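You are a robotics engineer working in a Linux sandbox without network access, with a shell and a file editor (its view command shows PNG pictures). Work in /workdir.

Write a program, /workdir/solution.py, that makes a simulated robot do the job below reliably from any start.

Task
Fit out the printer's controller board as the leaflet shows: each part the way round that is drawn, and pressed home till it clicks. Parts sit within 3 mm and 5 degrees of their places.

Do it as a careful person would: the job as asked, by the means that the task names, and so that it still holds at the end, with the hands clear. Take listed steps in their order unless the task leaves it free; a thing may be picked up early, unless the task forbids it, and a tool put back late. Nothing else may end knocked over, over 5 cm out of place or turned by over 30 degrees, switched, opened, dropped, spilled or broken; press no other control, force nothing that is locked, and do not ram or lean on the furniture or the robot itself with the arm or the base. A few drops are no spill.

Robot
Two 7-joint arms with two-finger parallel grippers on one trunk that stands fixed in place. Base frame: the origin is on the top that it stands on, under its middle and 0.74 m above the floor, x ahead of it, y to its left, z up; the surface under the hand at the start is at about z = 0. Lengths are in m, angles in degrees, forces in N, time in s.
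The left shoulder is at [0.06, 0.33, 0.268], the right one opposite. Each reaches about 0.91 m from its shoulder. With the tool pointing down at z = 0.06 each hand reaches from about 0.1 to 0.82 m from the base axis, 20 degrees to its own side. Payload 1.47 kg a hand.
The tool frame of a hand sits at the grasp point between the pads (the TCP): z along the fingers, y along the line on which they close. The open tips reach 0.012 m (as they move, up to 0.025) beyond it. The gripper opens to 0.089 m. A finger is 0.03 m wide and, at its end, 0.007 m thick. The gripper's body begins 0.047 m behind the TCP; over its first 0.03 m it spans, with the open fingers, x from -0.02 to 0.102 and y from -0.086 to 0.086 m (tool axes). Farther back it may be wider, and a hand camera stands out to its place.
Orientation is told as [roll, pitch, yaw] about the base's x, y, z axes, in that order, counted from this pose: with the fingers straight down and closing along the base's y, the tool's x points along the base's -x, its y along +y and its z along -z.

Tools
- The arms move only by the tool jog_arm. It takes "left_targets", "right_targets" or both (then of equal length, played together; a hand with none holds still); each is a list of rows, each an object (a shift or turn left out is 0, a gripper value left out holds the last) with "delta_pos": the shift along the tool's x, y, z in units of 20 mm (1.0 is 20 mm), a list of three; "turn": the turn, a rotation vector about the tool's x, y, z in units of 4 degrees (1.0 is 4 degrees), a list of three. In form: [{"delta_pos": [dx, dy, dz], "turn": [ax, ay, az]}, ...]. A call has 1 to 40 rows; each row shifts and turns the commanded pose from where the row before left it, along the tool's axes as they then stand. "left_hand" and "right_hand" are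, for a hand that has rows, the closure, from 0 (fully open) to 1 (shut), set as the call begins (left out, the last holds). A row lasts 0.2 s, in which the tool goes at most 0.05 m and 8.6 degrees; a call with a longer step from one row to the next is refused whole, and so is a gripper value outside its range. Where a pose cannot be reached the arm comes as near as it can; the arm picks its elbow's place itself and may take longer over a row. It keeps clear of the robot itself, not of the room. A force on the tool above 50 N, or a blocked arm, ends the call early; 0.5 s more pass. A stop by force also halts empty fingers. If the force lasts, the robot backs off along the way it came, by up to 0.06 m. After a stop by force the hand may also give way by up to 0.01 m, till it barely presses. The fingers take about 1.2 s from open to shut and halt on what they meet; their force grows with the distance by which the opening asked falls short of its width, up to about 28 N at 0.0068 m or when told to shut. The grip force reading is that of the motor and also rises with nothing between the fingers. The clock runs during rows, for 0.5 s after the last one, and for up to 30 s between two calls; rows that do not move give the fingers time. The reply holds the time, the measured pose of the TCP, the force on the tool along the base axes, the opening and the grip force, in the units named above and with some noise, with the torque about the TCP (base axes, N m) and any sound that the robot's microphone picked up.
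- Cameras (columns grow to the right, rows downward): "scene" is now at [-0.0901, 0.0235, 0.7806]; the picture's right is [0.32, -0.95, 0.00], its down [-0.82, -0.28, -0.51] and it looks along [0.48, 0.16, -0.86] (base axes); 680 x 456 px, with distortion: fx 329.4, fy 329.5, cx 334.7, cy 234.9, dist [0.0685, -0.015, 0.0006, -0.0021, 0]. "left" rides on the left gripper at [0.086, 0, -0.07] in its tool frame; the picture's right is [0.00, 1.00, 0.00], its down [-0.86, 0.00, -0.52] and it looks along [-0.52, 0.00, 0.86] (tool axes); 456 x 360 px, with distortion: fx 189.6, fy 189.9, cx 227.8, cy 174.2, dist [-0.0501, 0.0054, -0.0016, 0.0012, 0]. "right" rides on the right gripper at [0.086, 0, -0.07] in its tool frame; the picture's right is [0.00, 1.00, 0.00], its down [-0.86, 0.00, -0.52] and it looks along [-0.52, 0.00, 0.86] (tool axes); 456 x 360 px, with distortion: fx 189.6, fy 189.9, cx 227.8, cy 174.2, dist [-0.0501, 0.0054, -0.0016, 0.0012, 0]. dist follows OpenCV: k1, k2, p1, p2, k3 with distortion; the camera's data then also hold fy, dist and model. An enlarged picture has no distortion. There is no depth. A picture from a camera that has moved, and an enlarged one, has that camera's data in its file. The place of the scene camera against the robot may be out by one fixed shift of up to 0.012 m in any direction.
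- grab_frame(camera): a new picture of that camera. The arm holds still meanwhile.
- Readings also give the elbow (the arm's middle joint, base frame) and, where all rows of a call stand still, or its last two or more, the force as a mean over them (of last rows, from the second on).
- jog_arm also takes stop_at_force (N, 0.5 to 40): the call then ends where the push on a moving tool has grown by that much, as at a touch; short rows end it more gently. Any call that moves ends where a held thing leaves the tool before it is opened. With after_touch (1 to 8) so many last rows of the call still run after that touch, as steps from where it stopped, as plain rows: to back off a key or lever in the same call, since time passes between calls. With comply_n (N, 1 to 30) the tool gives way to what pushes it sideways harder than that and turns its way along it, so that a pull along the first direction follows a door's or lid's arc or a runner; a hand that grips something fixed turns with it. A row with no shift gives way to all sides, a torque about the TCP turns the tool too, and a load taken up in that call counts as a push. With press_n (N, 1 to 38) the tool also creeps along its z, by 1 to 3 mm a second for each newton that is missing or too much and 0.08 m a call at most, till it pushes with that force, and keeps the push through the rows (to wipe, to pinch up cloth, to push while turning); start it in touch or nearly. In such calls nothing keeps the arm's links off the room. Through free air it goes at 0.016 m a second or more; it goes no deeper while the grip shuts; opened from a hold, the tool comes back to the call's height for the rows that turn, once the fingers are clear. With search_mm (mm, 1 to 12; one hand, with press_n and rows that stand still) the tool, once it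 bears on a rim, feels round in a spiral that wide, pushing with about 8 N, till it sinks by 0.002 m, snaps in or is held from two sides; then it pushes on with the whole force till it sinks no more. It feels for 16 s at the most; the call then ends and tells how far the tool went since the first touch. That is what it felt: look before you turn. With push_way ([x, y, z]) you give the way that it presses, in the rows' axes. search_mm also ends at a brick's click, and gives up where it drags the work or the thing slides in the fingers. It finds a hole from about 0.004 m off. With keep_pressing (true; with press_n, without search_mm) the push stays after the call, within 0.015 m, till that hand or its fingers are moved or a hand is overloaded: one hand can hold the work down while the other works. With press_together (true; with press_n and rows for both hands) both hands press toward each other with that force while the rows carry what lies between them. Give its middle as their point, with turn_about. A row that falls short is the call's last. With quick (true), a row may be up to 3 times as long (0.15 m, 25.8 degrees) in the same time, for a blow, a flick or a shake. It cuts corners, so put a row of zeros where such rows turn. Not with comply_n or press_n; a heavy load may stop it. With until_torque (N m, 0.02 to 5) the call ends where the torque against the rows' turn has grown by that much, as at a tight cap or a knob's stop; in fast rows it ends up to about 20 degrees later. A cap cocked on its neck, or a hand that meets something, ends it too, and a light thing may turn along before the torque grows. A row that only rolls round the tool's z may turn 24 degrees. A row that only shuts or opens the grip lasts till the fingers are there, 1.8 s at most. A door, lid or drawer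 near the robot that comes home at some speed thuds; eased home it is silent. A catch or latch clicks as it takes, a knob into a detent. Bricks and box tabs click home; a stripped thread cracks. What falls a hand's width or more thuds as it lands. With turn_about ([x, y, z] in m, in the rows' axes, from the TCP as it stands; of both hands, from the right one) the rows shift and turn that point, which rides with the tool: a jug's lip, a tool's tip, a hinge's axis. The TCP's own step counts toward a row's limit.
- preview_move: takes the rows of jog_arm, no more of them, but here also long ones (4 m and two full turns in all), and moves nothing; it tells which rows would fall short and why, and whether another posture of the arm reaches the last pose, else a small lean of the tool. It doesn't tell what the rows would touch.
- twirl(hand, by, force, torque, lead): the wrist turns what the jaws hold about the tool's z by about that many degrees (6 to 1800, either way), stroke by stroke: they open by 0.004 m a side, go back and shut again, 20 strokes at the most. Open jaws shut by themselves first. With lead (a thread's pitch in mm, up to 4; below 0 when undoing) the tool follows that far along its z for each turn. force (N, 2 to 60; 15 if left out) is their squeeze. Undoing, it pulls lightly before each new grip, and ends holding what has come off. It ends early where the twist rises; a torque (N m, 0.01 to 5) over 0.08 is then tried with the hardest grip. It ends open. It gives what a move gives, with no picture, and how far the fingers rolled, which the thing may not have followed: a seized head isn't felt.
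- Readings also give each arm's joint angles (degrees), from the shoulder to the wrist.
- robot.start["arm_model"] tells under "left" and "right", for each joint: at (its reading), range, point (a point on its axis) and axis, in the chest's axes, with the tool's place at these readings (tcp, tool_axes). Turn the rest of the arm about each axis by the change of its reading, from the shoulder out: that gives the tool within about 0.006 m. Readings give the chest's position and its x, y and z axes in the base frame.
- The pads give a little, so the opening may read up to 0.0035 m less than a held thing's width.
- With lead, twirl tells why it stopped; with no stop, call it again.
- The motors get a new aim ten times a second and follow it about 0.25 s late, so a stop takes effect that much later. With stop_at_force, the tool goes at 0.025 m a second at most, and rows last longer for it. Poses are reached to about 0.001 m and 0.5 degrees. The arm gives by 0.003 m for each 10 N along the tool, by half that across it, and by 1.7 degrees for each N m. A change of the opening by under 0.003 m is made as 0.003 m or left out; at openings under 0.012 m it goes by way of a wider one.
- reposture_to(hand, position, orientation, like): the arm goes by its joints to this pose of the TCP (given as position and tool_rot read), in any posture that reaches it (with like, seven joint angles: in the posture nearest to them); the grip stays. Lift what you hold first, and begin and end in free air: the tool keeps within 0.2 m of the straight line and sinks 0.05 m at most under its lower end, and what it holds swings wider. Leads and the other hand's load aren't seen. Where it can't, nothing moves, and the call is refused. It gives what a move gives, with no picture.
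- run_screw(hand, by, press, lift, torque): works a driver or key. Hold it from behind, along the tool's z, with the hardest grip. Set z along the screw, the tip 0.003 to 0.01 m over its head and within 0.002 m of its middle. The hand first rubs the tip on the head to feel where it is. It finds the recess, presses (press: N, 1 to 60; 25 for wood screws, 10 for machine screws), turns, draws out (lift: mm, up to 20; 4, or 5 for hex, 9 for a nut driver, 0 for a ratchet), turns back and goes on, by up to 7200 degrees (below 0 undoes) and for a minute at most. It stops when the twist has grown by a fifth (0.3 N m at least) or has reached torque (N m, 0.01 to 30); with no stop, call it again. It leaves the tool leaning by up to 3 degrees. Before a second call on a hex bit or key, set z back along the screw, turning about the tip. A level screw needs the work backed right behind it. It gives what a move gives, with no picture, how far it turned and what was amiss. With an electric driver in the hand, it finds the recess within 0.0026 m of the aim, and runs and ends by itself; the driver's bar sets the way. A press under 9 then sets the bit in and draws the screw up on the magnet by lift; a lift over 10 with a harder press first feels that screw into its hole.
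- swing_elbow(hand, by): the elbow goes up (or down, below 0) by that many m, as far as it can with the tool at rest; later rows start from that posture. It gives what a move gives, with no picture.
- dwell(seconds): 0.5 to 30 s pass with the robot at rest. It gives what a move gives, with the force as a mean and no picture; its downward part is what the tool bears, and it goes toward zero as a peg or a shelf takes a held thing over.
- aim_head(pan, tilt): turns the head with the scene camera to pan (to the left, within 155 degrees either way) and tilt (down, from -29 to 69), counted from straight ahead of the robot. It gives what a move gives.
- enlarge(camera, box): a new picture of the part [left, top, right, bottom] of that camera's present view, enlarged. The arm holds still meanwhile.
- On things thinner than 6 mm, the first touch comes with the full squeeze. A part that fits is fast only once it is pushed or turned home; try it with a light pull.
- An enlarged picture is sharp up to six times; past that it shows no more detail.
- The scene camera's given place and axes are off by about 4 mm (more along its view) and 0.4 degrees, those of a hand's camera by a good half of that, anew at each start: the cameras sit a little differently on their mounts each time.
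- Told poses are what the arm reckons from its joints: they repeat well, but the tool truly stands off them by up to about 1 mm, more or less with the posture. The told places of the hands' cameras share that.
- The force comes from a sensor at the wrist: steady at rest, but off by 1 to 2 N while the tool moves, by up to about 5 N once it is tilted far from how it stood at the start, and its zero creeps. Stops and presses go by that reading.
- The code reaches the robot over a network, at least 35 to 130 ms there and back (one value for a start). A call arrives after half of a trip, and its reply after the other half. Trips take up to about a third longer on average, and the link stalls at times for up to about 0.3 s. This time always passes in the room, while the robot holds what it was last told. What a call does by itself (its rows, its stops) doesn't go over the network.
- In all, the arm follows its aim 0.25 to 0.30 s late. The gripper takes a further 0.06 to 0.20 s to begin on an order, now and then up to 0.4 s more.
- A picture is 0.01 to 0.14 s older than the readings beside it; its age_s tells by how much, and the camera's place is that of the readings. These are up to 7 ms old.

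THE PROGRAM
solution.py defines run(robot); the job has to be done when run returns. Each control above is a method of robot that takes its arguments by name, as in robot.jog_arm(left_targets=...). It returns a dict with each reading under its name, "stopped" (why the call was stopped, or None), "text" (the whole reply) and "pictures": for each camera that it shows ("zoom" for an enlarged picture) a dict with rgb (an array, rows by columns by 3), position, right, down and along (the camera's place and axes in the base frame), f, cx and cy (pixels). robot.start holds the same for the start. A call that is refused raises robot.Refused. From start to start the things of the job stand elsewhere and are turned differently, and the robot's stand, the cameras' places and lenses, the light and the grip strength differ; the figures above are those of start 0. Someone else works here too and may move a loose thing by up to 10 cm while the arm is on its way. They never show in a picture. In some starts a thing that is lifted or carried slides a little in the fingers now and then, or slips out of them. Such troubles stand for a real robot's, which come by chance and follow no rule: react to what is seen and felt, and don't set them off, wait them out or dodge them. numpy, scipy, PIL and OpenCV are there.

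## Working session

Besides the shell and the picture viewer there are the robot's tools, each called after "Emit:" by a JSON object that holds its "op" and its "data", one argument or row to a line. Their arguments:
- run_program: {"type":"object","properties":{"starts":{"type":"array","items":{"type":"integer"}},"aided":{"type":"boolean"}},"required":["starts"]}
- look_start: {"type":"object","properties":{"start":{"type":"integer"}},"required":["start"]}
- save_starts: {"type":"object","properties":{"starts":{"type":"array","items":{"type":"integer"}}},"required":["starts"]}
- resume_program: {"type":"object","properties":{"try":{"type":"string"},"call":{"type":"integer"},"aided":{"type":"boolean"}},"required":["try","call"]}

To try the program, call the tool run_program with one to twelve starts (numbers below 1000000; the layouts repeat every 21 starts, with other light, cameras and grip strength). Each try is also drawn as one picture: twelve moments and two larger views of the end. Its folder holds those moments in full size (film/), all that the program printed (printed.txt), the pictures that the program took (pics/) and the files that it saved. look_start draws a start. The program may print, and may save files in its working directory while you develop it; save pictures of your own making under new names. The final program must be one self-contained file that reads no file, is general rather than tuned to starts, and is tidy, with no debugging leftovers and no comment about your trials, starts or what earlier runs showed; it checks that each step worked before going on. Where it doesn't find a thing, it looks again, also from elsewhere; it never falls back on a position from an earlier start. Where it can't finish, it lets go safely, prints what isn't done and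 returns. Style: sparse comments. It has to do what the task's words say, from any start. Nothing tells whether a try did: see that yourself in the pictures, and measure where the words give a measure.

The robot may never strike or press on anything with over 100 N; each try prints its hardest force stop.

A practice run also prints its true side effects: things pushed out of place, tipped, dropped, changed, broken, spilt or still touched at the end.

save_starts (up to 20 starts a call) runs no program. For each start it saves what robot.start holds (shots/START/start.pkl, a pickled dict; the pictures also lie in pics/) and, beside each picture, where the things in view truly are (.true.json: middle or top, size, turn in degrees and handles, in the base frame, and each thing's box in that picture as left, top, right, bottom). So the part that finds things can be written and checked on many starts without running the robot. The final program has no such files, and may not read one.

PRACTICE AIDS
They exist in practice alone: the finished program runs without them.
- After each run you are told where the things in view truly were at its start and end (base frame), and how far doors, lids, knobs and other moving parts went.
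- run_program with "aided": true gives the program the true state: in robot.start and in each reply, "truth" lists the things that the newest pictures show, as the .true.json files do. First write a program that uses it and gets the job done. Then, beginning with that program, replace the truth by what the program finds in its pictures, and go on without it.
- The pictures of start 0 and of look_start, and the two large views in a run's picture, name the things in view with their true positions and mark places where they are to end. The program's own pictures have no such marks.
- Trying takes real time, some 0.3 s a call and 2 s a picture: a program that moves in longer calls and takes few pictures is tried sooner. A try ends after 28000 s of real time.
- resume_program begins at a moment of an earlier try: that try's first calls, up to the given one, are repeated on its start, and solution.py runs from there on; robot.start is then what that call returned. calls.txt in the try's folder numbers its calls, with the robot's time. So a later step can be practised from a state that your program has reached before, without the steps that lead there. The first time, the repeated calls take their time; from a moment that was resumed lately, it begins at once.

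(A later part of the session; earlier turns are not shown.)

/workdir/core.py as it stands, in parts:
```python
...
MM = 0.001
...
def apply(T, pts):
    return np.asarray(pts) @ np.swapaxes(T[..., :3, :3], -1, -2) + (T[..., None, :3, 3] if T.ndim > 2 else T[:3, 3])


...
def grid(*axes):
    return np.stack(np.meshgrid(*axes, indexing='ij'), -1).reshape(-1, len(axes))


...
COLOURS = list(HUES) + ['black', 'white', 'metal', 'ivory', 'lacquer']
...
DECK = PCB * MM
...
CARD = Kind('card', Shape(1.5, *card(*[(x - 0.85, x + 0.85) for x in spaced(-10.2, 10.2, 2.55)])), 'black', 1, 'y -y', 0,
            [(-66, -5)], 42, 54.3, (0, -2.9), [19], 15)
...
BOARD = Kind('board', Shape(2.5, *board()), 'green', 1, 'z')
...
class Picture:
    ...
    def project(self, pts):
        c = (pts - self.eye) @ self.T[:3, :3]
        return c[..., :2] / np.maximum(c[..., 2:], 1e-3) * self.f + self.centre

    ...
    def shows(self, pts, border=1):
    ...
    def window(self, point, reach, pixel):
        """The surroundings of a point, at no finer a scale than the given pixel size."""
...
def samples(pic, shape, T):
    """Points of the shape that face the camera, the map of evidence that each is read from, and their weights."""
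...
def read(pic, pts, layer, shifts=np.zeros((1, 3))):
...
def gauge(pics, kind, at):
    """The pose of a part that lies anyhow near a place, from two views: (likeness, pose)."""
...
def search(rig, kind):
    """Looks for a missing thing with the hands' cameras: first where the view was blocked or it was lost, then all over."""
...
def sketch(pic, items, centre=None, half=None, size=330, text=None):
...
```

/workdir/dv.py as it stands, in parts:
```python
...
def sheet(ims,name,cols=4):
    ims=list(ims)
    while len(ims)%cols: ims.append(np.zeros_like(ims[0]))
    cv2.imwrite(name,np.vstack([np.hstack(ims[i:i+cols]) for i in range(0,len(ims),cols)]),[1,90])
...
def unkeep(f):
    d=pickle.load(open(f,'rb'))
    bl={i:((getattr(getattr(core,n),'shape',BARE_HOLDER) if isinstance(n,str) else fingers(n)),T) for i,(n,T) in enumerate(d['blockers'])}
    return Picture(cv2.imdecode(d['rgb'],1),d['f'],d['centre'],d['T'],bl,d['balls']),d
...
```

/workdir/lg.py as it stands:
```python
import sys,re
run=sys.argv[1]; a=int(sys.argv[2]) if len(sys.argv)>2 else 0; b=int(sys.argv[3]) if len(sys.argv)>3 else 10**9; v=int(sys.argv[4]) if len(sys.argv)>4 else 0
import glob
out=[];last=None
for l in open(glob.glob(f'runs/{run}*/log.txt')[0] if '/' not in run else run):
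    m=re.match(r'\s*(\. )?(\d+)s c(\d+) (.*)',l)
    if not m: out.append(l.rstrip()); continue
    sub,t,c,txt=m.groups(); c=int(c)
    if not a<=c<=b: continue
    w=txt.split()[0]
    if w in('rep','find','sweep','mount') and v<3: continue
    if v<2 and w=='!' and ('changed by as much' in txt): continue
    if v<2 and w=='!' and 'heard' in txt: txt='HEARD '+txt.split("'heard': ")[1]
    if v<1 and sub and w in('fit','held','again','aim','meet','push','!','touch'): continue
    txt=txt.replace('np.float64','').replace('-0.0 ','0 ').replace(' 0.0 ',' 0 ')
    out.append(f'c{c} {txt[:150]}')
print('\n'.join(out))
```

```bash
cd /workdir; grep -h " examine " runs/03[0-2]_*/log.txt runs/02[7-9]_*/log.txt | python -c "
import sys,re,collections
R=collections.defaultdict(list)
for l in sys.stdin:
    m=re.search(r'examine (\D+) ([\d.]+) \[.*level (\S+) buried ([\d.]+) (.*)',l)
    if not m: continue
    k=m[1]; true=k.split()[-1] in m[5]
    R[k,'flat' if m[3]!='None' else 'askew','true' if true else 'false'].append(float(m[2]))
for k in sorted(R): print(k,sorted(R[k])[::-1][:25])
"; cat t64.py; cat src/c_shapes.py | sed -n 1,200p
```

```text
('card', 'askew', 'false') [0.45, 0.32, 0.19, 0.18, 0.17, 0.17, 0.17, 0.16, 0.16, 0.16, 0.14, 0.14, 0.14, 0.14, 0.14, 0.13, 0.13, 0.12, 0.11, 0.11, 0.11, 0.11, 0.11, 0.1, 0.1]
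('card', 'askew', 'true') [0.39, 0.38, 0.37, 0.35, 0.33, 0.24, 0.11, 0.1]
('card', 'flat', 'true') [0.49, 0.47, 0.46, 0.44, 0.43, 0.43, 0.42, 0.42, 0.42, 0.41, 0.41, 0.4, 0.39, 0.39, 0.38, 0.37, 0.36, 0.36, 0.34, 0.33, 0.32, 0.25, 0.19, 0.18]
('driver', 'askew', 'false') [0.13, 0.1]
('driver', 'askew', 'true') [0.35, 0.31, 0.26, 0.23]
('driver', 'flat', 'true') [0.36, 0.35, 0.34, 0.33, 0.33, 0.32, 0.31, 0.29, 0.22]
('fan bridge', 'askew', 'false') [0.47, 0.46, 0.45, 0.44, 0.41, 0.06]
('fan bridge', 'flat', 'false') [0.49, 0.47, 0.47, 0.47, 0.45, 0.44, 0.44, 0.44, 0.43, 0.42, 0.42, 0.42, 0.41, 0.41, 0.4, 0.4, 0.38, 0.36, 0.26]
('fuse', 'askew', 'false') [0.1]
('fuse', 'askew', 'true') [0.46, 0.41, 0.41, 0.4]
('fuse', 'flat', 'true') [0.46, 0.42, 0.41, 0.4, 0.39, 0.39, 0.38, 0.37, 0.36, 0.36, 0.36, 0.36, 0.35, 0.35, 0.35, 0.34, 0.34, 0.33, 0.33, 0.31, 0.31, 0.31, 0.3, 0.25]
('narrow terminal', 'askew', 'true') [0.37]
('pillar', 'askew', 'false') [0.07, 0.05]
('pillar', 'flat', 'true') [0.47, 0.37]
('radio', 'askew', 'false') [0.03, 0.02, 0.02, 0.02, 0.02, 0.01]
('radio', 'flat', 'true') [0.43, 0.36, 0.36, 0.36, 0.32, 0.31, 0.3, 0.27]
('relay', 'flat', 'false') [0.4]
('relay', 'flat', 'true') [0.45, 0.4]
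('wide terminal', 'flat', 'true') [0.36, 0.35]
from dv import *
ims=[]
for f in sorted(glob.glob('runs/032_start11/k03[89]*examine*'))[:2]+sorted(glob.glob('runs/032_start0/k076*examine*')):
    pic,d=unkeep(f)
    ims.append(sketch(pic,[],apply(d['T0'],(CARD if 'card' in f else FUSE).shape.middle),0.05,450,f[-30:]))
sheet(ims,'tmp/a64.jpg',2)


# ---------------------------------------------------------------- shapes (given in mm)

HUES = {'blue': (210, 28), 'green': (138, 28), 'orange': (23, 13), 'yellow': (50, 14), 'red': (2, 14),
        'purple': (265, 28), 'gold': (42, 16)}
COLOURS = list(HUES) + ['black', 'white', 'metal', 'ivory', 'lacquer']


def span(v):
    return v if isinstance(v, tuple) else (-v / 2, v / 2)


def box(colour, x, y, z, at=(0, 0), bevel=0.0):
    """A box; each extent is a centred size or (low, high). One without thickness is a marking."""
    lo, hi = np.sort([span(x), span(y), span(z)]).T + np.array([*at, 0.0])
    return colour, lo * MM, hi * MM, np.broadcast_to(bevel, 3) * MM


def disc(colour, width, z, at=(0, 0)):
    return box(colour, width, width, z, at)[:3] + (None,)


def spaced(lo, hi, step):
    n = max(1, int(round((hi - lo) / step)))
    return lo + (np.arange(n) + 0.5) * (hi - lo) / n


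def box_samples(lo, hi, bevel, step):
    """Edge points (place, direction, the two normals, bevel, smooth) and surface points (place, normal, area)."""
    E, edges, faces = np.eye(3), [], []
    thin = np.flatnonzero(hi == lo)
    for a, b, c in ((0, 1, 2), (1, 2, 0), (2, 0, 1)):
        for s, t in itertools.product((-1, 1), repeat=2):
            n, m = s * E[b], t * E[c]
            if len(thin):
                facing = E[thin[0]] * np.sign(lo[thin[0]])
                if facing @ (n + m) <= 0:
                    continue
            base, corner = (lo + hi) / 2 + (n + m) * ((hi - lo) / 2 - bevel[a]), max(bevel[b], bevel[c])
            if hi[a] - lo[a] > step / 2:
                for u in spaced(lo[a] + corner, hi[a] - corner, step):
                    edges.append([*np.where(E[a], u, base), *E[a], *(facing if len(thin) else n),
                                  *(facing if len(thin) else m), bevel[a], 0])
        us, vs = (spaced(lo[i], hi[i], max(1.5 * step, (hi - lo)[i] / 14)) for i in (b, c))
        area = (hi - lo)[b] * (hi - lo)[c] / len(us) / len(vs)
        for s, w in ((-1, lo[a]), (1, hi[a])):
            if area and not (len(thin) and s * w < 0):
                faces += [[*(w * E[a] + u * E[b] + v * E[c]), *(s * E[a]), area] for u in us for v in vs]
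    return edges, faces


def disc_samples(lo, hi, step):
    r, mid, edges, faces = (hi - lo)[0] / 2, (lo + hi) / 2 * (1, 1, 0), [], []
    n = max(10, int(2 * np.pi * r / step))
    tall, up = hi[2] > lo[2], np.sign(hi[2])
    heights = spaced(lo[2], hi[2], 1.5 * step)
    for R in rot(2, np.arange(n) * 360 / n):
        out, rim = R[:, 0], mid + r * R[:, 0]
        edges.append([*(rim + hi[2] * Z), *R[:, 1], *(out if tall else up * Z), *(up * Z), 0, 0])
        if tall:
            edges.append([*(rim + lo[2] * Z), *R[:, 1], *out, *-Z, 0, 0])
            edges += [[*(mid + h * Z), *Z, *(rot(2, 180 / n) @ out), *(rot(2, -180 / n) @ out), r, 1] for h in heights]
            faces += [[*(rim + h * Z), *out, 2 * np.pi * r * (hi - lo)[2] / n / len(heights)] for h in heights]
    spots = grid(*[spaced(-r, r, min(1.5 * step, r))] * 2, [0])
    spots = spots[norm(spots) < r]
    for s, h in ((up, hi[2]), (-1, lo[2]))[:1 + tall]:
        faces += [[*(mid + p + h * Z), *(s * Z), np.pi * r * r / len(spots)] for p in spots]
    return edges, faces


class Shape:
    """A thing as boxes and discs, with points along its edges and over its surface."""

    def __init__(self, step, *solids):
        self.step = step * MM
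        edges, faces, bounds = [], [], []
        for i, (colour, lo, hi, bevel) in enumerate(solids):
            e, f = disc_samples(lo, hi, self.step) if bevel is None else box_samples(lo, hi, bevel, self.step)
            edges += [row + [i] for row in e]
            faces += [row + [COLOURS.index(colour), i] for row in f]
            trim = (hi - lo) * (0.07, 0.07, 0) if bevel is None else 0.3 * np.maximum(np.roll(bevel, 1), np.roll(bevel, 2))
            bounds.append((lo + trim, hi - trim + 1e-9))
        self.edges, self.faces, self.bounds = np.array(edges), np.array(faces), np.array(bounds)
        self.lo, self.hi = np.min([s[1] for s in solids], 0), np.max([s[2] for s in solids], 0)
        self.middle, self.radius = (self.lo + self.hi) / 2, norm(self.hi - self.lo) / 2
        self.rough = Shape(self.radius / 14 / MM, *solids) if self.radius > 20 * self.step else self

    def hides(self, pts, eye, own=None):
        """Which points (own axes) lie behind one of the solids, seen from the eye."""
        near, far = np.float32(0), np.float32(1)
        for p, ray, (lo, hi) in zip(np.float32(pts.T)[..., None], np.float32(eye - pts + 1e-12).T[..., None], np.float32(self.bounds.T)):
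            a, b = (lo - p) / ray, (hi - p) / ray
            near, far = np.maximum(near, np.minimum(a, b)), np.minimum(far, np.maximum(a, b))
        hit = near <= far
        if own is not None:
            hit[np.arange(len(pts)), own.astype(int)] = False
        return hit.any(1)

    def outline(self, eye):
        """The edge points that the eye sees, and their directions."""
        e = self.edges
        view = unit(eye - e[:, :3])
        a, b = (e[:, 6:9] * view).sum(1), (e[:, 9:12] * view).sum(1)
        keep = np.where(e[:, 13] > 0, a * b < 0, np.maximum(a, b) > 0.05)
        e, view, rim = e[keep], view[keep], (a * b < 0)[keep]
        out, side = unit(e[:, 6:9] + e[:, 9:12]), unit(np.cross(e[:, 3:6], view))
        pts = e[:, :3] + e[:, 12:13] * np.where(rim[:, None], side * np.sign((side * out).sum(1))[:, None], out)
        keep = ~self.hides(pts + 3e-5 * out, eye, e[:, 14])
        return pts[keep], e[keep, 3:6]

    def surface(self, eye):
        """The surface points that the eye sees, their apparent areas and colours."""
        f = self.faces
        facing = (f[:, 3:6] * unit(eye - f[:, :3])).sum(1)
        f, facing = f[facing > 0.05], facing[facing > 0.05]
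        keep = ~self.hides(f[:, :3] + 1e-5 * f[:, 3:6], eye, f[:, 8])
        return f[keep, :3], (f[:, 6] * facing)[keep], f[keep, 7].astype(int)
```

```bash
cd /workdir; cat > t74.py <<'E'
from dv import *
import sys
ims=[]
fs=sorted(glob.glob('runs/032_start11/k03[89]*examine*'))[:2]
ps=[unkeep(f) for f in fs]; pics=[p for p,_ in ps]; d=ps[0][1]
mark,T=gauge(pics,CARD,apply(d['T0'],CARD.shape.middle)*(1,1,0)+d['level']*Z)
print(mark)
for pic in pics:
    shape=CARD.bulk
    view = pic.window(apply(T, shape.middle), shape.radius + 3 * shape.step, 0.3 * shape.step)
    pts, layer, weight = samples(view, shape, T)
    clear, edge, marks = weight * view.shows(pts), layer >= len(COLOURS), read(view, pts, layer)[0]
    print('seen',clear.sum()/weight.sum(),'edges',marks[edge]@clear[edge]/clear[edge].sum(),{COLOURS[l]:round(float(marks[layer==l].mean()),2) for l in set(layer[~edge])})
    ims.append(core.sketch(pic,[(shape,T)],None,0.04,450))
sheet(ims,'tmp/o.jpg',2)
E
OMP_NUM_THREADS=1 python t74.py
```

```text
0.17605752444869205
seen 0.9211968159522476 edges 0.3537144856170939 {'white': 0.77, 'orange': 1.0, 'black': 0.14}
seen 0.9628768197076971 edges 0.41929674552942026 {'white': 0.81, 'orange': 1.0, 'black': -0.68}
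```

View /workdir/tmp/o.jpg

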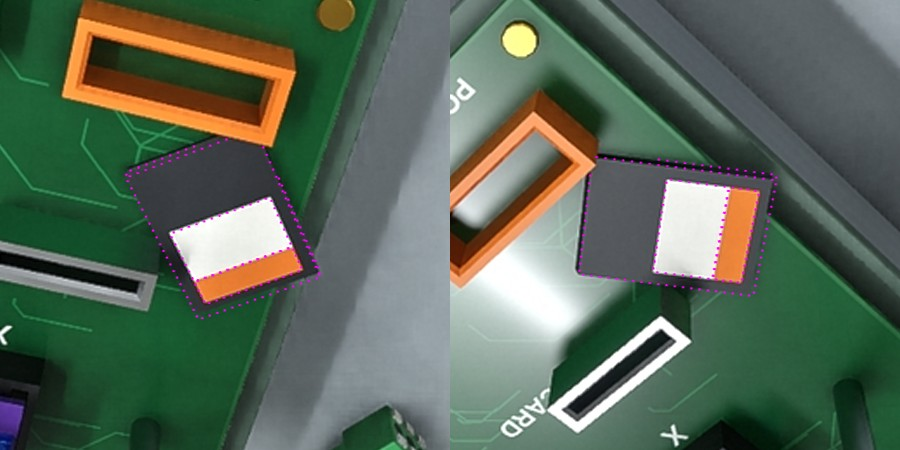

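```bash
cd /workdir; ls runs/032_start11/k06[89]* runs/032_start0/k07[5-9]*; grep "c68[4-9] \|c69[0-9] " runs/032_start11/log.txt | cut -c1-200; cat > t75.py <<'E'
from dv import *
ims=[]
for f,c in (('runs/032_start11/k0688_board.pkl',(.43,.39,.043)),('runs/032_start11/k0696_board.pkl',(.43,.39,.043)),(sorted(glob.glob('runs/032_start0/k076*examine*'))[0],(.285,.414,.047)),(sorted(glob.glob('runs/032_start0/k076*examine*'))[1],(.285,.414,.047))):
    pic,d=unkeep(f); ims.append(core.sketch(pic,[],np.array(c),0.06,450))
sheet(ims,'tmp/o.jpg',2)
E
OMP_NUM_THREADS=1 python t75.py
```

```text
runs/032_start0/k0760_search.pkl
runs/032_start0/k0763_examine_fuse.pkl
runs/032_start0/k0767_examine_fuse.pkl
runs/032_start11/k0680_examine_card.pkl
runs/032_start11/k0684_examine_card.pkl
runs/032_start11/k0688_board.pkl
runs/032_start11/k0696_board.pkl
1290s c684 examine card 0.25 [436.5 403.7 42.5] up [0.0 -1.0 0.0] level 0.04 buried 0.00 [('memory card', [0.437, 0.404, 0.043], 90)]
1290s c684 drag card [436.5 403.7 42.5] [-12.9 21.5 0.0 0.0 0.0 30.0]
    . 1297s c685 rep l [-15.2 -9.7 1.9 134.9 0.9 52.7 46.9] off 2.76 [460.9 422.9 187.0]
    . 1299s c686 rep l [-16.8 -11.2 5.8 138.4 1.4 52.8 -12.0] off 4.14 [443.5 403.7 173.1]
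    . 1300s c688 again board [1.24] 0.75 [-0.6 -0.4 -0.4 0.0 -0.0 0.1]
    . 1300s c688 fit board 0.79 [0.2 -0.1 0.0 0.0 0.0 0.0]
    . 1300s c689 again card [0.61, 0.6, 0.6] 0.99 [-0.7 -0.4 -0.1 0.0 0.1 -0.0]
    . 1307s c691 ! jog_arm stopped in row 13 (left hand): the force on the tool changed by as much as was asked; the commanded pose now l {}
1307s c691 on [-0.2 0.5 -0.6 0.1 -0.0 -0.0] [0.0 0.3 0.0]
1312s c692 dragged [0.5 -1.1 -0.1 0.1 -0.1 -0.1] [0.0 0.4 6.0]
1313s c693 drag card [425.1 385.4 42.5] [-14.7 8.5 0.0 0.0 0.0 -30.0]
    . 1316s c694 rep l [56.2 -31.8 -60.2 140.7 -31.7 60.6 -148.0] off 1.00 [425.1 385.4 173.1]
    . 1318s c696 again board [1.04] 0.51 [0.4 1.2 -0.6 -0.1 -0.0 -0.1]
    . 1318s c696 fit board 0.75 [-0.2 -0.3 -0.1 0.0 -0.0 0.0]
    . 1318s c697 again card [1.31, 1.34] 0.98 [-0.3 -0.3 -4.1 -0.1 -4.4 0.0]
1318s c697 TROUBLE there is no way to take up a card
    . 1332s c699 ! jog_arm None {'right hand out of reach, approached as far as the arm can': 'row 1 (row 1: the arm is stretched; short by 0.02 m and 0.0 degrees)'}
1332s c699 TROUBLE there is no way to take up a card
```

View /workdir/tmp/o.jpg

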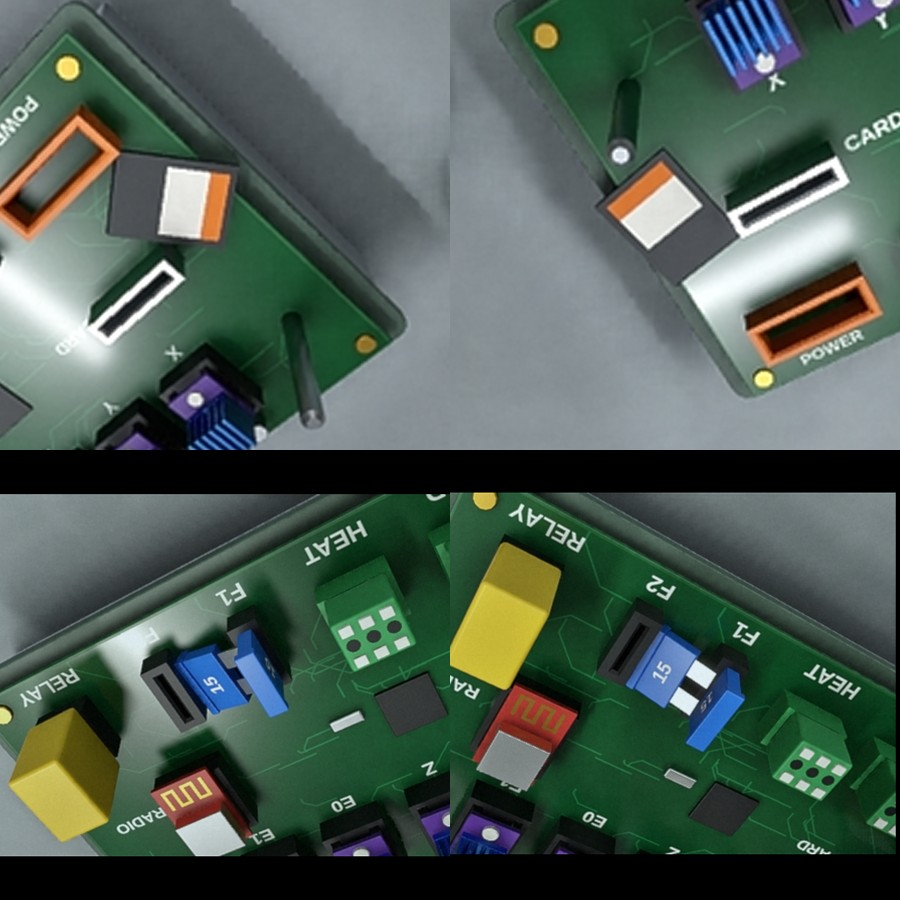

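```bash
cd /workdir; python lg.py runs/032_start12/log.txt 160 200 2 | uniq | cut -c1-150 | grep -v "! jog\|push"; cat > t76.py <<'E'
from dv import *
pic,d=unkeep('runs/032_start0/k0763_examine_fuse.pkl'); pic2,_=unkeep('runs/032_start0/k0767_examine_fuse.pkl')
B=[T for s,T in pic.blockers.values() if s is BOARD.shape][0]
ims=[]
for p in (pic,pic2):
    g=grid(np.arange(-5,-30,-0.06),np.arange(0,36,0.06),[0])[:,[1,0,2]]*MM+(0,0,DECK+0.002)
    uv=np.float32(p.project(apply(B,g))).reshape(-1,600,2)
    ims.append(cv2.remap(p.rgb[...,::-1].copy(),uv,None,cv2.INTER_LINEAR))
sheet(ims,'tmp/o.jpg',2)
E
python t76.py
```

```text
c160 held driver stayed 2.29 1.00 slid 2.27 [-0.1 0 0.2 0 -0.6 -0.0]
c160 fit driver 0.85 [0.0 0 0 0 0.1 0.0]
c160 fit board 0.41 [-0.1 0.1 -0.1 0 0 -0.0]
c162 rim driver left 0.03
c163 fit driver 0.81 [0.1 0 0 -0.1 0 -0.1]
c163 fit board 0.46 [-0.5 -0.1 0 0 0 -0.0]
c164 aim [0.3 -0.2 -0.1 -0.2 -0.1 0.2]
c165 lower True 8.20 [0.0 0.1 0.4]
c167 lowered driver 0.10 of 6.20 [0.4 -0.2 0 0.0 -0.2 0.3] [-1.1 -0.2 13.5] 0
c169 held driver stayed 2.20 1.00 slid 2.19 [0 0 0.0 0 -0.1 -0.0]
c169 fit driver 0.81 [0.0 0 0 0 0 0.0]
c169 in driver 0.10 [0.2 -0.1 6.3 0.1 0 -0.2]
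c170 fit driver 0.82 [0 0 0 0 0 0.0]
c170 fit board 0.47 [-0.4 -0.3 0 0.0 0 -0.0]
c171 aim [0.1 -0.3 -0.1 0 -0.2 0.2]
c172 lower True 8.20 [-0.2 0 0.6]
c174 lowered driver 0.10 of 6.20 [1.1 -0.1 0 0 0.0 0.2] [1.7 0.3 10.6] 0
c176 held driver stayed 2.17 1.00 slid 2.14 [0 0 -0.5 0 -0.8 -0.0]
c176 fit driver 0.82 [0 0 0 0.1 0 0.0]
c176 in driver 0.10 [0 -1.1 6.3 0 -0.1 -0.2]
c177 fit driver 0.80 [0.0 0 0 0 0.1 0.0]
c177 fit board 0.48 [0.2 0 0 0.0 0 -0.0]
c178 aim [0.3 -0.2 0.4 0.1 -0.1 0.1]
c179 lower True 8.80 [-0.1 0.2 0.5]
c181 lowered driver 0.20 of 6.20 [-0.7 -0.2 0 0.1 -0.1 0.1] [1.4 0.5 10.7] 0
c183 held driver stayed 2.19 1.00 slid 2.23 [-0.2 0 -0.3 0 -0.9 -0.0]
c183 fit driver 0.83 [0 0 0 0.0 0 0.0]
c183 in driver 0.22 [0.3 0.9 6.4 0.1 -0.1 -0.1]
c184 TROUBLE the driver does not go in
c188 held driver stayed 2.57 1.00 slid 2.47 [-0.8 0 0.3 0 -2.7 -0.0]
c188 fit driver 0.84 [-0.1 0 0.1 0.1 -0.2 0.0]
c189 again board [1.8] 0.83 [-1.6 -0.3 -0.1 0 0 -0.1]
c189 fit board 0.85 [0.1 0 -0.3 0 0 -0.0]
c191 held driver stayed 2.32 1.00 slid 2.30 [-0.1 0 0.1 0 -0.1 0.0]
c191 fit driver 0.83 [0.0 0 0 0.1 0 -0.1]
c191 fit board 0.82 [-0.1 -0.1 -0.1 0 0 0.0]
c193 rim driver left -0.18
c194 fit driver 0.79 [0.1 0 0 -0.1 0 -0.0]
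c194 fit board 0.82 [0.0 0 0.0 0 0 -0.0]
c195 aim [0.4 0.1 -0.3 0.1 0.3 0.1]
c196 lower True 3.50 [-0.1 -0.3 0.7]
c198 lowered driver -4.50 of 6.20 [0.0 0 0 0 0.1 -0.0] [-0.2 -0.5 11.8] 0
```

View /workdir/tmp/o.jpg

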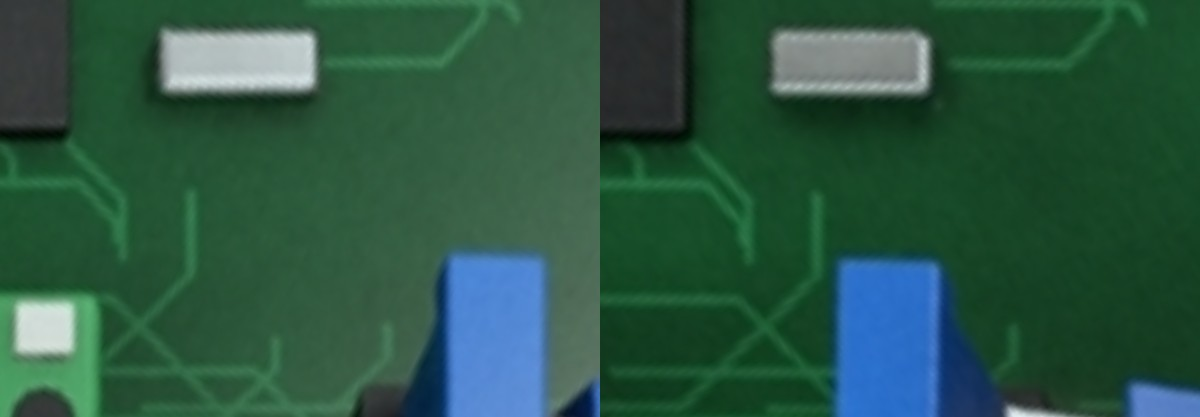

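```bash
cd /workdir && wc -l src/* && cat src/a_head.py src/b_kin.py src/c_shapes.py
```

```text
    88 src/a_head.py
    79 src/b_kin.py
   118 src/c_shapes.py
   197 src/d_things.py
   355 src/e_vision.py
   204 src/f_space.py
   348 src/g_rig.py
   203 src/h_find.py
   311 src/i_plan.py
   133 src/j_look.py
   358 src/k_skills.py
    96 src/l_main.py
  2490 total
"""Fits out the printer's controller board as its leaflet shows."""
import collections
import functools
import itertools

import cv2
import numpy as np
from scipy.spatial.transform import Rotation

MM = 0.001
X, Y, Z = np.eye(3)


# ---------------------------------------------------------------- geometry

def rot(axis, deg):
    """Rotation (or a stack of them) about the x, y or z axis, given as 0, 1 or 2."""
    a = np.radians(deg)
    c, s = np.cos(a), np.sin(a)
    i, j = (axis + 1) % 3, (axis + 2) % 3
    R = np.zeros(np.shape(a) + (3, 3))
    R[..., axis, axis] = 1
    R[..., i, i], R[..., j, j], R[..., i, j], R[..., j, i] = c, c, -s, s
    return R


def pose(R=np.eye(3), p=(0, 0, 0)):
    T = np.zeros(np.broadcast_shapes(np.shape(R)[:-2], np.shape(p)[:-1]) + (4, 4))
    T[..., :3, :3], T[..., :3, 3], T[..., 3, 3] = R, p, 1
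    return T


def inv(T):
    Rt = np.swapaxes(T[..., :3, :3], -1, -2)
    return pose(Rt, -(Rt @ T[..., :3, 3:])[..., 0])


def apply(T, pts):
    return np.asarray(pts) @ np.swapaxes(T[..., :3, :3], -1, -2) + (T[..., None, :3, 3] if T.ndim > 2 else T[:3, 3])


def shifted(T, d):
    return pose(T[..., :3, :3], T[..., :3, 3] + d)


def flat(x, y, yaw, z=0.0):
    return pose(rot(2, yaw), np.stack(np.broadcast_arrays(x, y, z), -1))


def norm(v):
    return np.sqrt(np.einsum('...i,...i', v, v))


def unit(v):
    return v / (norm(v)[..., None] + 1e-12)


def angle(Ta, Tb):
    c = ((Ta[..., :3, :3] * Tb[..., :3, :3]).sum((-1, -2)) - 1) / 2
    return np.degrees(np.arccos(np.clip(c, -1, 1)))


def gap(Ta, Tb):
    return norm(Ta[..., :3, 3] - Tb[..., :3, 3])


def heading(T):
    return np.degrees(np.arctan2(T[1, 0], T[0, 0]))


def wrap(deg):
    return (deg + 180) % 360 - 180


def between(Ta, Tb, f):
    turn = Rotation.from_matrix(Ta[:3, :3].T @ Tb[:3, :3]).as_rotvec()
    f = np.asarray(f, float)[:, None]
    return pose(Ta[:3, :3] @ Rotation.from_rotvec(f * turn).as_matrix(), Ta[:3, 3] + f * (Tb[:3, 3] - Ta[:3, 3]))


def grid(*axes):
    return np.stack(np.meshgrid(*axes, indexing='ij'), -1).reshape(-1, len(axes))


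def corners(lo, hi):
    return grid(*np.transpose([lo, hi]))


# ---------------------------------------------------------------- arm kinematics

HANDS = ('left', 'right')
SHOULDER = {'left': np.array([0.06, 0.33, 0.268]), 'right': np.array([0.06, -0.33, 0.268])}
SIGN = {'left': np.array([-1, 1, -1, 1, -1, 1, -1]), 'right': np.ones(7)}
LOW = np.array([-175, -116, -175, -3, -175, -95, -175.0])
HIGH = np.array([175, 118, 175, 181, 175, 178, 175.0])
UPPER, FORE, WRIST = np.array([[0.0525, 0, 0.293], [-0.0775, 0, 0.3425], [-0.076, 0, 0.097]])
TOOL, OPEN = 0.1498, 0.0887
DOWN = np.diag([-1.0, 1.0, -1.0])


def frames(hand, q):
    """Axes and origins of the seven links and of the tool, for one or many postures."""
    q = np.asarray(q, float) * SIGN[hand]
    R, p = np.eye(3), np.broadcast_to(SHOULDER[hand], q.shape[:-1] + (3,))
    out = []
    for i, step in enumerate((None, None, None, UPPER, FORE, None, WRIST)):
        if step is not None:
            p = p + R @ step
        R = R @ rot(1 if i % 2 else 2, q[..., i])
        out.append(pose(R, p))
    return out + [pose(R @ rot(2, 180), p + R[..., 2] * TOOL)]


def forward(hand, q):
    return frames(hand, q)[-1]


def jacobian(hand, F):
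    """The tool's shift and turn for each joint's turn, given the frames."""
    axes = np.stack([f[..., :3, 1 if i % 2 else 2] * SIGN[hand][i] for i, f in enumerate(F[:7])], -1)
    levers = F[7][..., :3, 3:] - np.stack([f[..., :3, 3] for f in F[:7]], -1)
    return np.concatenate([np.cross(axes, levers, axis=-2), axes], -2)


def postures(hand, T, rolls=np.arange(-168, 169, 4.0), margin=6):
    """All joint solutions for the tool pose T, one family for each angle of the last joint."""
    q7 = np.repeat(rolls, 2) * SIGN[hand][6]
    R6 = T[:3, :3] @ rot(2, 180 - q7)
    d = T[:3, 3] - T[:3, 2] * TOOL - R6 @ WRIST - SHOULDER[hand]
    a, b = norm(UPPER), norm(FORE)
    bend = (norm(d) ** 2 - a * a - b * b) / (2 * a * b)
    q4 = np.degrees(np.arccos(np.clip(bend, -1, 1)) + np.arctan2(UPPER[0], UPPER[2]) - np.arctan2(FORE[0], FORE[2]))
    E = rot(1, q4)
    v, d = unit(UPPER + E @ FORE), unit(d)
    dl = np.einsum('nji,nj->ni', R6, d)
    c = (v * E[:, :, 2]).sum(1) / np.hypot(dl[:, 0], dl[:, 2] + 1e-12)
    q6 = np.degrees(np.arctan2(-dl[:, 0], dl[:, 2]) + np.tile([1, -1], len(rolls)) * np.arccos(np.clip(c, -1, 1)))
    R5 = R6 @ rot(1, -q6)
    n, m = unit(np.cross(d, R5[:, :, 2])), unit(np.cross(v, E[:, :, 2]))
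    R3 = np.stack([d, n, np.cross(d, n)], 2) @ np.stack([v, m, np.cross(v, m)], 1)
    spin = np.swapaxes(R3 @ E, 1, 2) @ R5
    q1, q3, q5 = np.degrees([np.arctan2(R3[:, 1, 2], R3[:, 0, 2]), np.arctan2(R3[:, 2, 1], -R3[:, 2, 0]),
                             np.arctan2(spin[:, 1, 0], spin[:, 0, 0])])
    q2 = np.degrees(np.arccos(np.clip(R3[:, 2, 2], -1, 1)))
    q = np.stack([q1, q2, q3, q4, q5, q6, q7], 1)[(np.abs(bend) < 0.99) & (np.abs(c) < 1)]
    q = np.concatenate([q, q * [1, -1, 1, 1, 1, 1, 1] + [180, 0, 180, 0, 0, 0, 0]]) * SIGN[hand]
    q = (q - (LOW + HIGH) / 2 + 180) % 360 - 180 + (LOW + HIGH) / 2
    return q[((q > LOW + margin) & (q < HIGH - margin)).all(1)]


def follow(hand, q, path):
    """The postures along tool poses, by the least joint motion from q; None if it can't follow."""
    out = []
    for T in path:
        for _ in range(8):
            F = frames(hand, q)
            err = np.r_[T[:3, 3] - F[7][:3, 3], Rotation.from_matrix(T[:3, :3] @ F[7][:3, :3].T).as_rotvec()]
            if norm(err) < 3e-4:
                break
            J = jacobian(hand, F)
            q = q + np.degrees(J.T @ np.linalg.solve(J @ J.T + 1e-5 * np.eye(6), err))
        else:
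            return None
        if (q < LOW + 2).any() or (q > HIGH - 2).any():
            return None
        out.append(q)
    return np.array(out)


# ---------------------------------------------------------------- shapes (given in mm)

HUES = {'blue': (210, 28), 'green': (138, 28), 'orange': (23, 13), 'yellow': (50, 14), 'red': (2, 14),
        'purple': (265, 28), 'gold': (42, 16)}
COLOURS = list(HUES) + ['black', 'white', 'metal', 'ivory', 'lacquer']


def span(v):
    return v if isinstance(v, tuple) else (-v / 2, v / 2)


def box(colour, x, y, z, at=(0, 0), bevel=0.0):
    """A box; each extent is a centred size or (low, high). One without thickness is a marking."""
    lo, hi = np.sort([span(x), span(y), span(z)]).T + np.array([*at, 0.0])
    return colour, lo * MM, hi * MM, np.broadcast_to(bevel, 3) * MM


def disc(colour, width, z, at=(0, 0)):
    return box(colour, width, width, z, at)[:3] + (None,)


def spaced(lo, hi, step):
    n = max(1, int(round((hi - lo) / step)))
    return lo + (np.arange(n) + 0.5) * (hi - lo) / n


def box_samples(lo, hi, bevel, step):
    """Edge points (place, direction, the two normals, bevel, smooth) and surface points (place, normal, area)."""
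    E, edges, faces = np.eye(3), [], []
    thin = np.flatnonzero(hi == lo)
    for a, b, c in ((0, 1, 2), (1, 2, 0), (2, 0, 1)):
        for s, t in itertools.product((-1, 1), repeat=2):
            n, m = s * E[b], t * E[c]
            if len(thin):
                facing = E[thin[0]] * np.sign(lo[thin[0]])
                if facing @ (n + m) <= 0:
                    continue
            base, corner = (lo + hi) / 2 + (n + m) * ((hi - lo) / 2 - bevel[a]), max(bevel[b], bevel[c])
            if hi[a] - lo[a] > step / 2:
                for u in spaced(lo[a] + corner, hi[a] - corner, step):
                    edges.append([*np.where(E[a], u, base), *E[a], *(facing if len(thin) else n),
                                  *(facing if len(thin) else m), bevel[a], 0])
        us, vs = (spaced(lo[i], hi[i], max(1.5 * step, (hi - lo)[i] / 14)) for i in (b, c))
        area = (hi - lo)[b] * (hi - lo)[c] / len(us) / len(vs)
        for s, w in ((-1, lo[a]), (1, hi[a])):
            if area and not (len(thin) and s * w < 0):
                faces += [[*(w * E[a] + u * E[b] + v * E[c]), *(s * E[a]), area] for u in us for v in vs]
    return edges, faces


def disc_samples(lo, hi, step):
    r, mid, edges, faces = (hi - lo)[0] / 2, (lo + hi) / 2 * (1, 1, 0), [], []
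    n = max(10, int(2 * np.pi * r / step))
    tall, up = hi[2] > lo[2], np.sign(hi[2])
    heights = spaced(lo[2], hi[2], 1.5 * step)
    for R in rot(2, np.arange(n) * 360 / n):
        out, rim = R[:, 0], mid + r * R[:, 0]
        edges.append([*(rim + hi[2] * Z), *R[:, 1], *(out if tall else up * Z), *(up * Z), 0, 0])
        if tall:
            edges.append([*(rim + lo[2] * Z), *R[:, 1], *out, *-Z, 0, 0])
            edges += [[*(mid + h * Z), *Z, *(rot(2, 180 / n) @ out), *(rot(2, -180 / n) @ out), r, 1] for h in heights]
            faces += [[*(rim + h * Z), *out, 2 * np.pi * r * (hi - lo)[2] / n / len(heights)] for h in heights]
    spots = grid(*[spaced(-r, r, min(1.5 * step, r))] * 2, [0])
    spots = spots[norm(spots) < r]
    for s, h in ((up, hi[2]), (-1, lo[2]))[:1 + tall]:
        faces += [[*(mid + p + h * Z), *(s * Z), np.pi * r * r / len(spots)] for p in spots]
    return edges, faces


class Shape:
    """A thing as boxes and discs, with points along its edges and over its surface."""

    def __init__(self, step, *solids):
        self.step = step * MM
        edges, faces, bounds = [], [], []
        for i, (colour, lo, hi, bevel) in enumerate(solids):
            e, f = disc_samples(lo, hi, self.step) if bevel is None else box_samples(lo, hi, bevel, self.step)
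            edges += [row + [i] for row in e]
            faces += [row + [COLOURS.index(colour), i] for row in f]
            trim = (hi - lo) * (0.07, 0.07, 0) if bevel is None else 0.3 * np.maximum(np.roll(bevel, 1), np.roll(bevel, 2))
            bounds.append((lo + trim, hi - trim + 1e-9))
        self.edges, self.faces, self.bounds = np.array(edges), np.array(faces), np.array(bounds)
        self.lo, self.hi = np.min([s[1] for s in solids], 0), np.max([s[2] for s in solids], 0)
        self.middle, self.radius = (self.lo + self.hi) / 2, norm(self.hi - self.lo) / 2
        self.rough = Shape(self.radius / 14 / MM, *solids) if self.radius > 20 * self.step else self

    def hides(self, pts, eye, own=None):
        """Which points (own axes) lie behind one of the solids, seen from the eye."""
        near, far = np.float32(0), np.float32(1)
        for p, ray, (lo, hi) in zip(np.float32(pts.T)[..., None], np.float32(eye - pts + 1e-12).T[..., None], np.float32(self.bounds.T)):
            a, b = (lo - p) / ray, (hi - p) / ray
            near, far = np.maximum(near, np.minimum(a, b)), np.minimum(far, np.maximum(a, b))
        hit = near <= far
        if own is not None:
            hit[np.arange(len(pts)), own.astype(int)] = False
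        return hit.any(1)

    def outline(self, eye):
        """The edge points that the eye sees, and their directions."""
        e = self.edges
        view = unit(eye - e[:, :3])
        a, b = (e[:, 6:9] * view).sum(1), (e[:, 9:12] * view).sum(1)
        keep = np.where(e[:, 13] > 0, a * b < 0, np.maximum(a, b) > 0.05)
        e, view, rim = e[keep], view[keep], (a * b < 0)[keep]
        out, side = unit(e[:, 6:9] + e[:, 9:12]), unit(np.cross(e[:, 3:6], view))
        pts = e[:, :3] + e[:, 12:13] * np.where(rim[:, None], side * np.sign((side * out).sum(1))[:, None], out)
        keep = ~self.hides(pts + 3e-5 * out, eye, e[:, 14])
        return pts[keep], e[keep, 3:6]

    def surface(self, eye):
        """The surface points that the eye sees, their apparent areas and colours."""
        f = self.faces
        facing = (f[:, 3:6] * unit(eye - f[:, :3])).sum(1)
        f, facing = f[facing > 0.05], facing[facing > 0.05]
        keep = ~self.hides(f[:, :3] + 1e-5 * f[:, 3:6], eye, f[:, 8])
        return f[keep, :3], (f[:, 6] * facing)[keep], f[keep, 7].astype(int)
```

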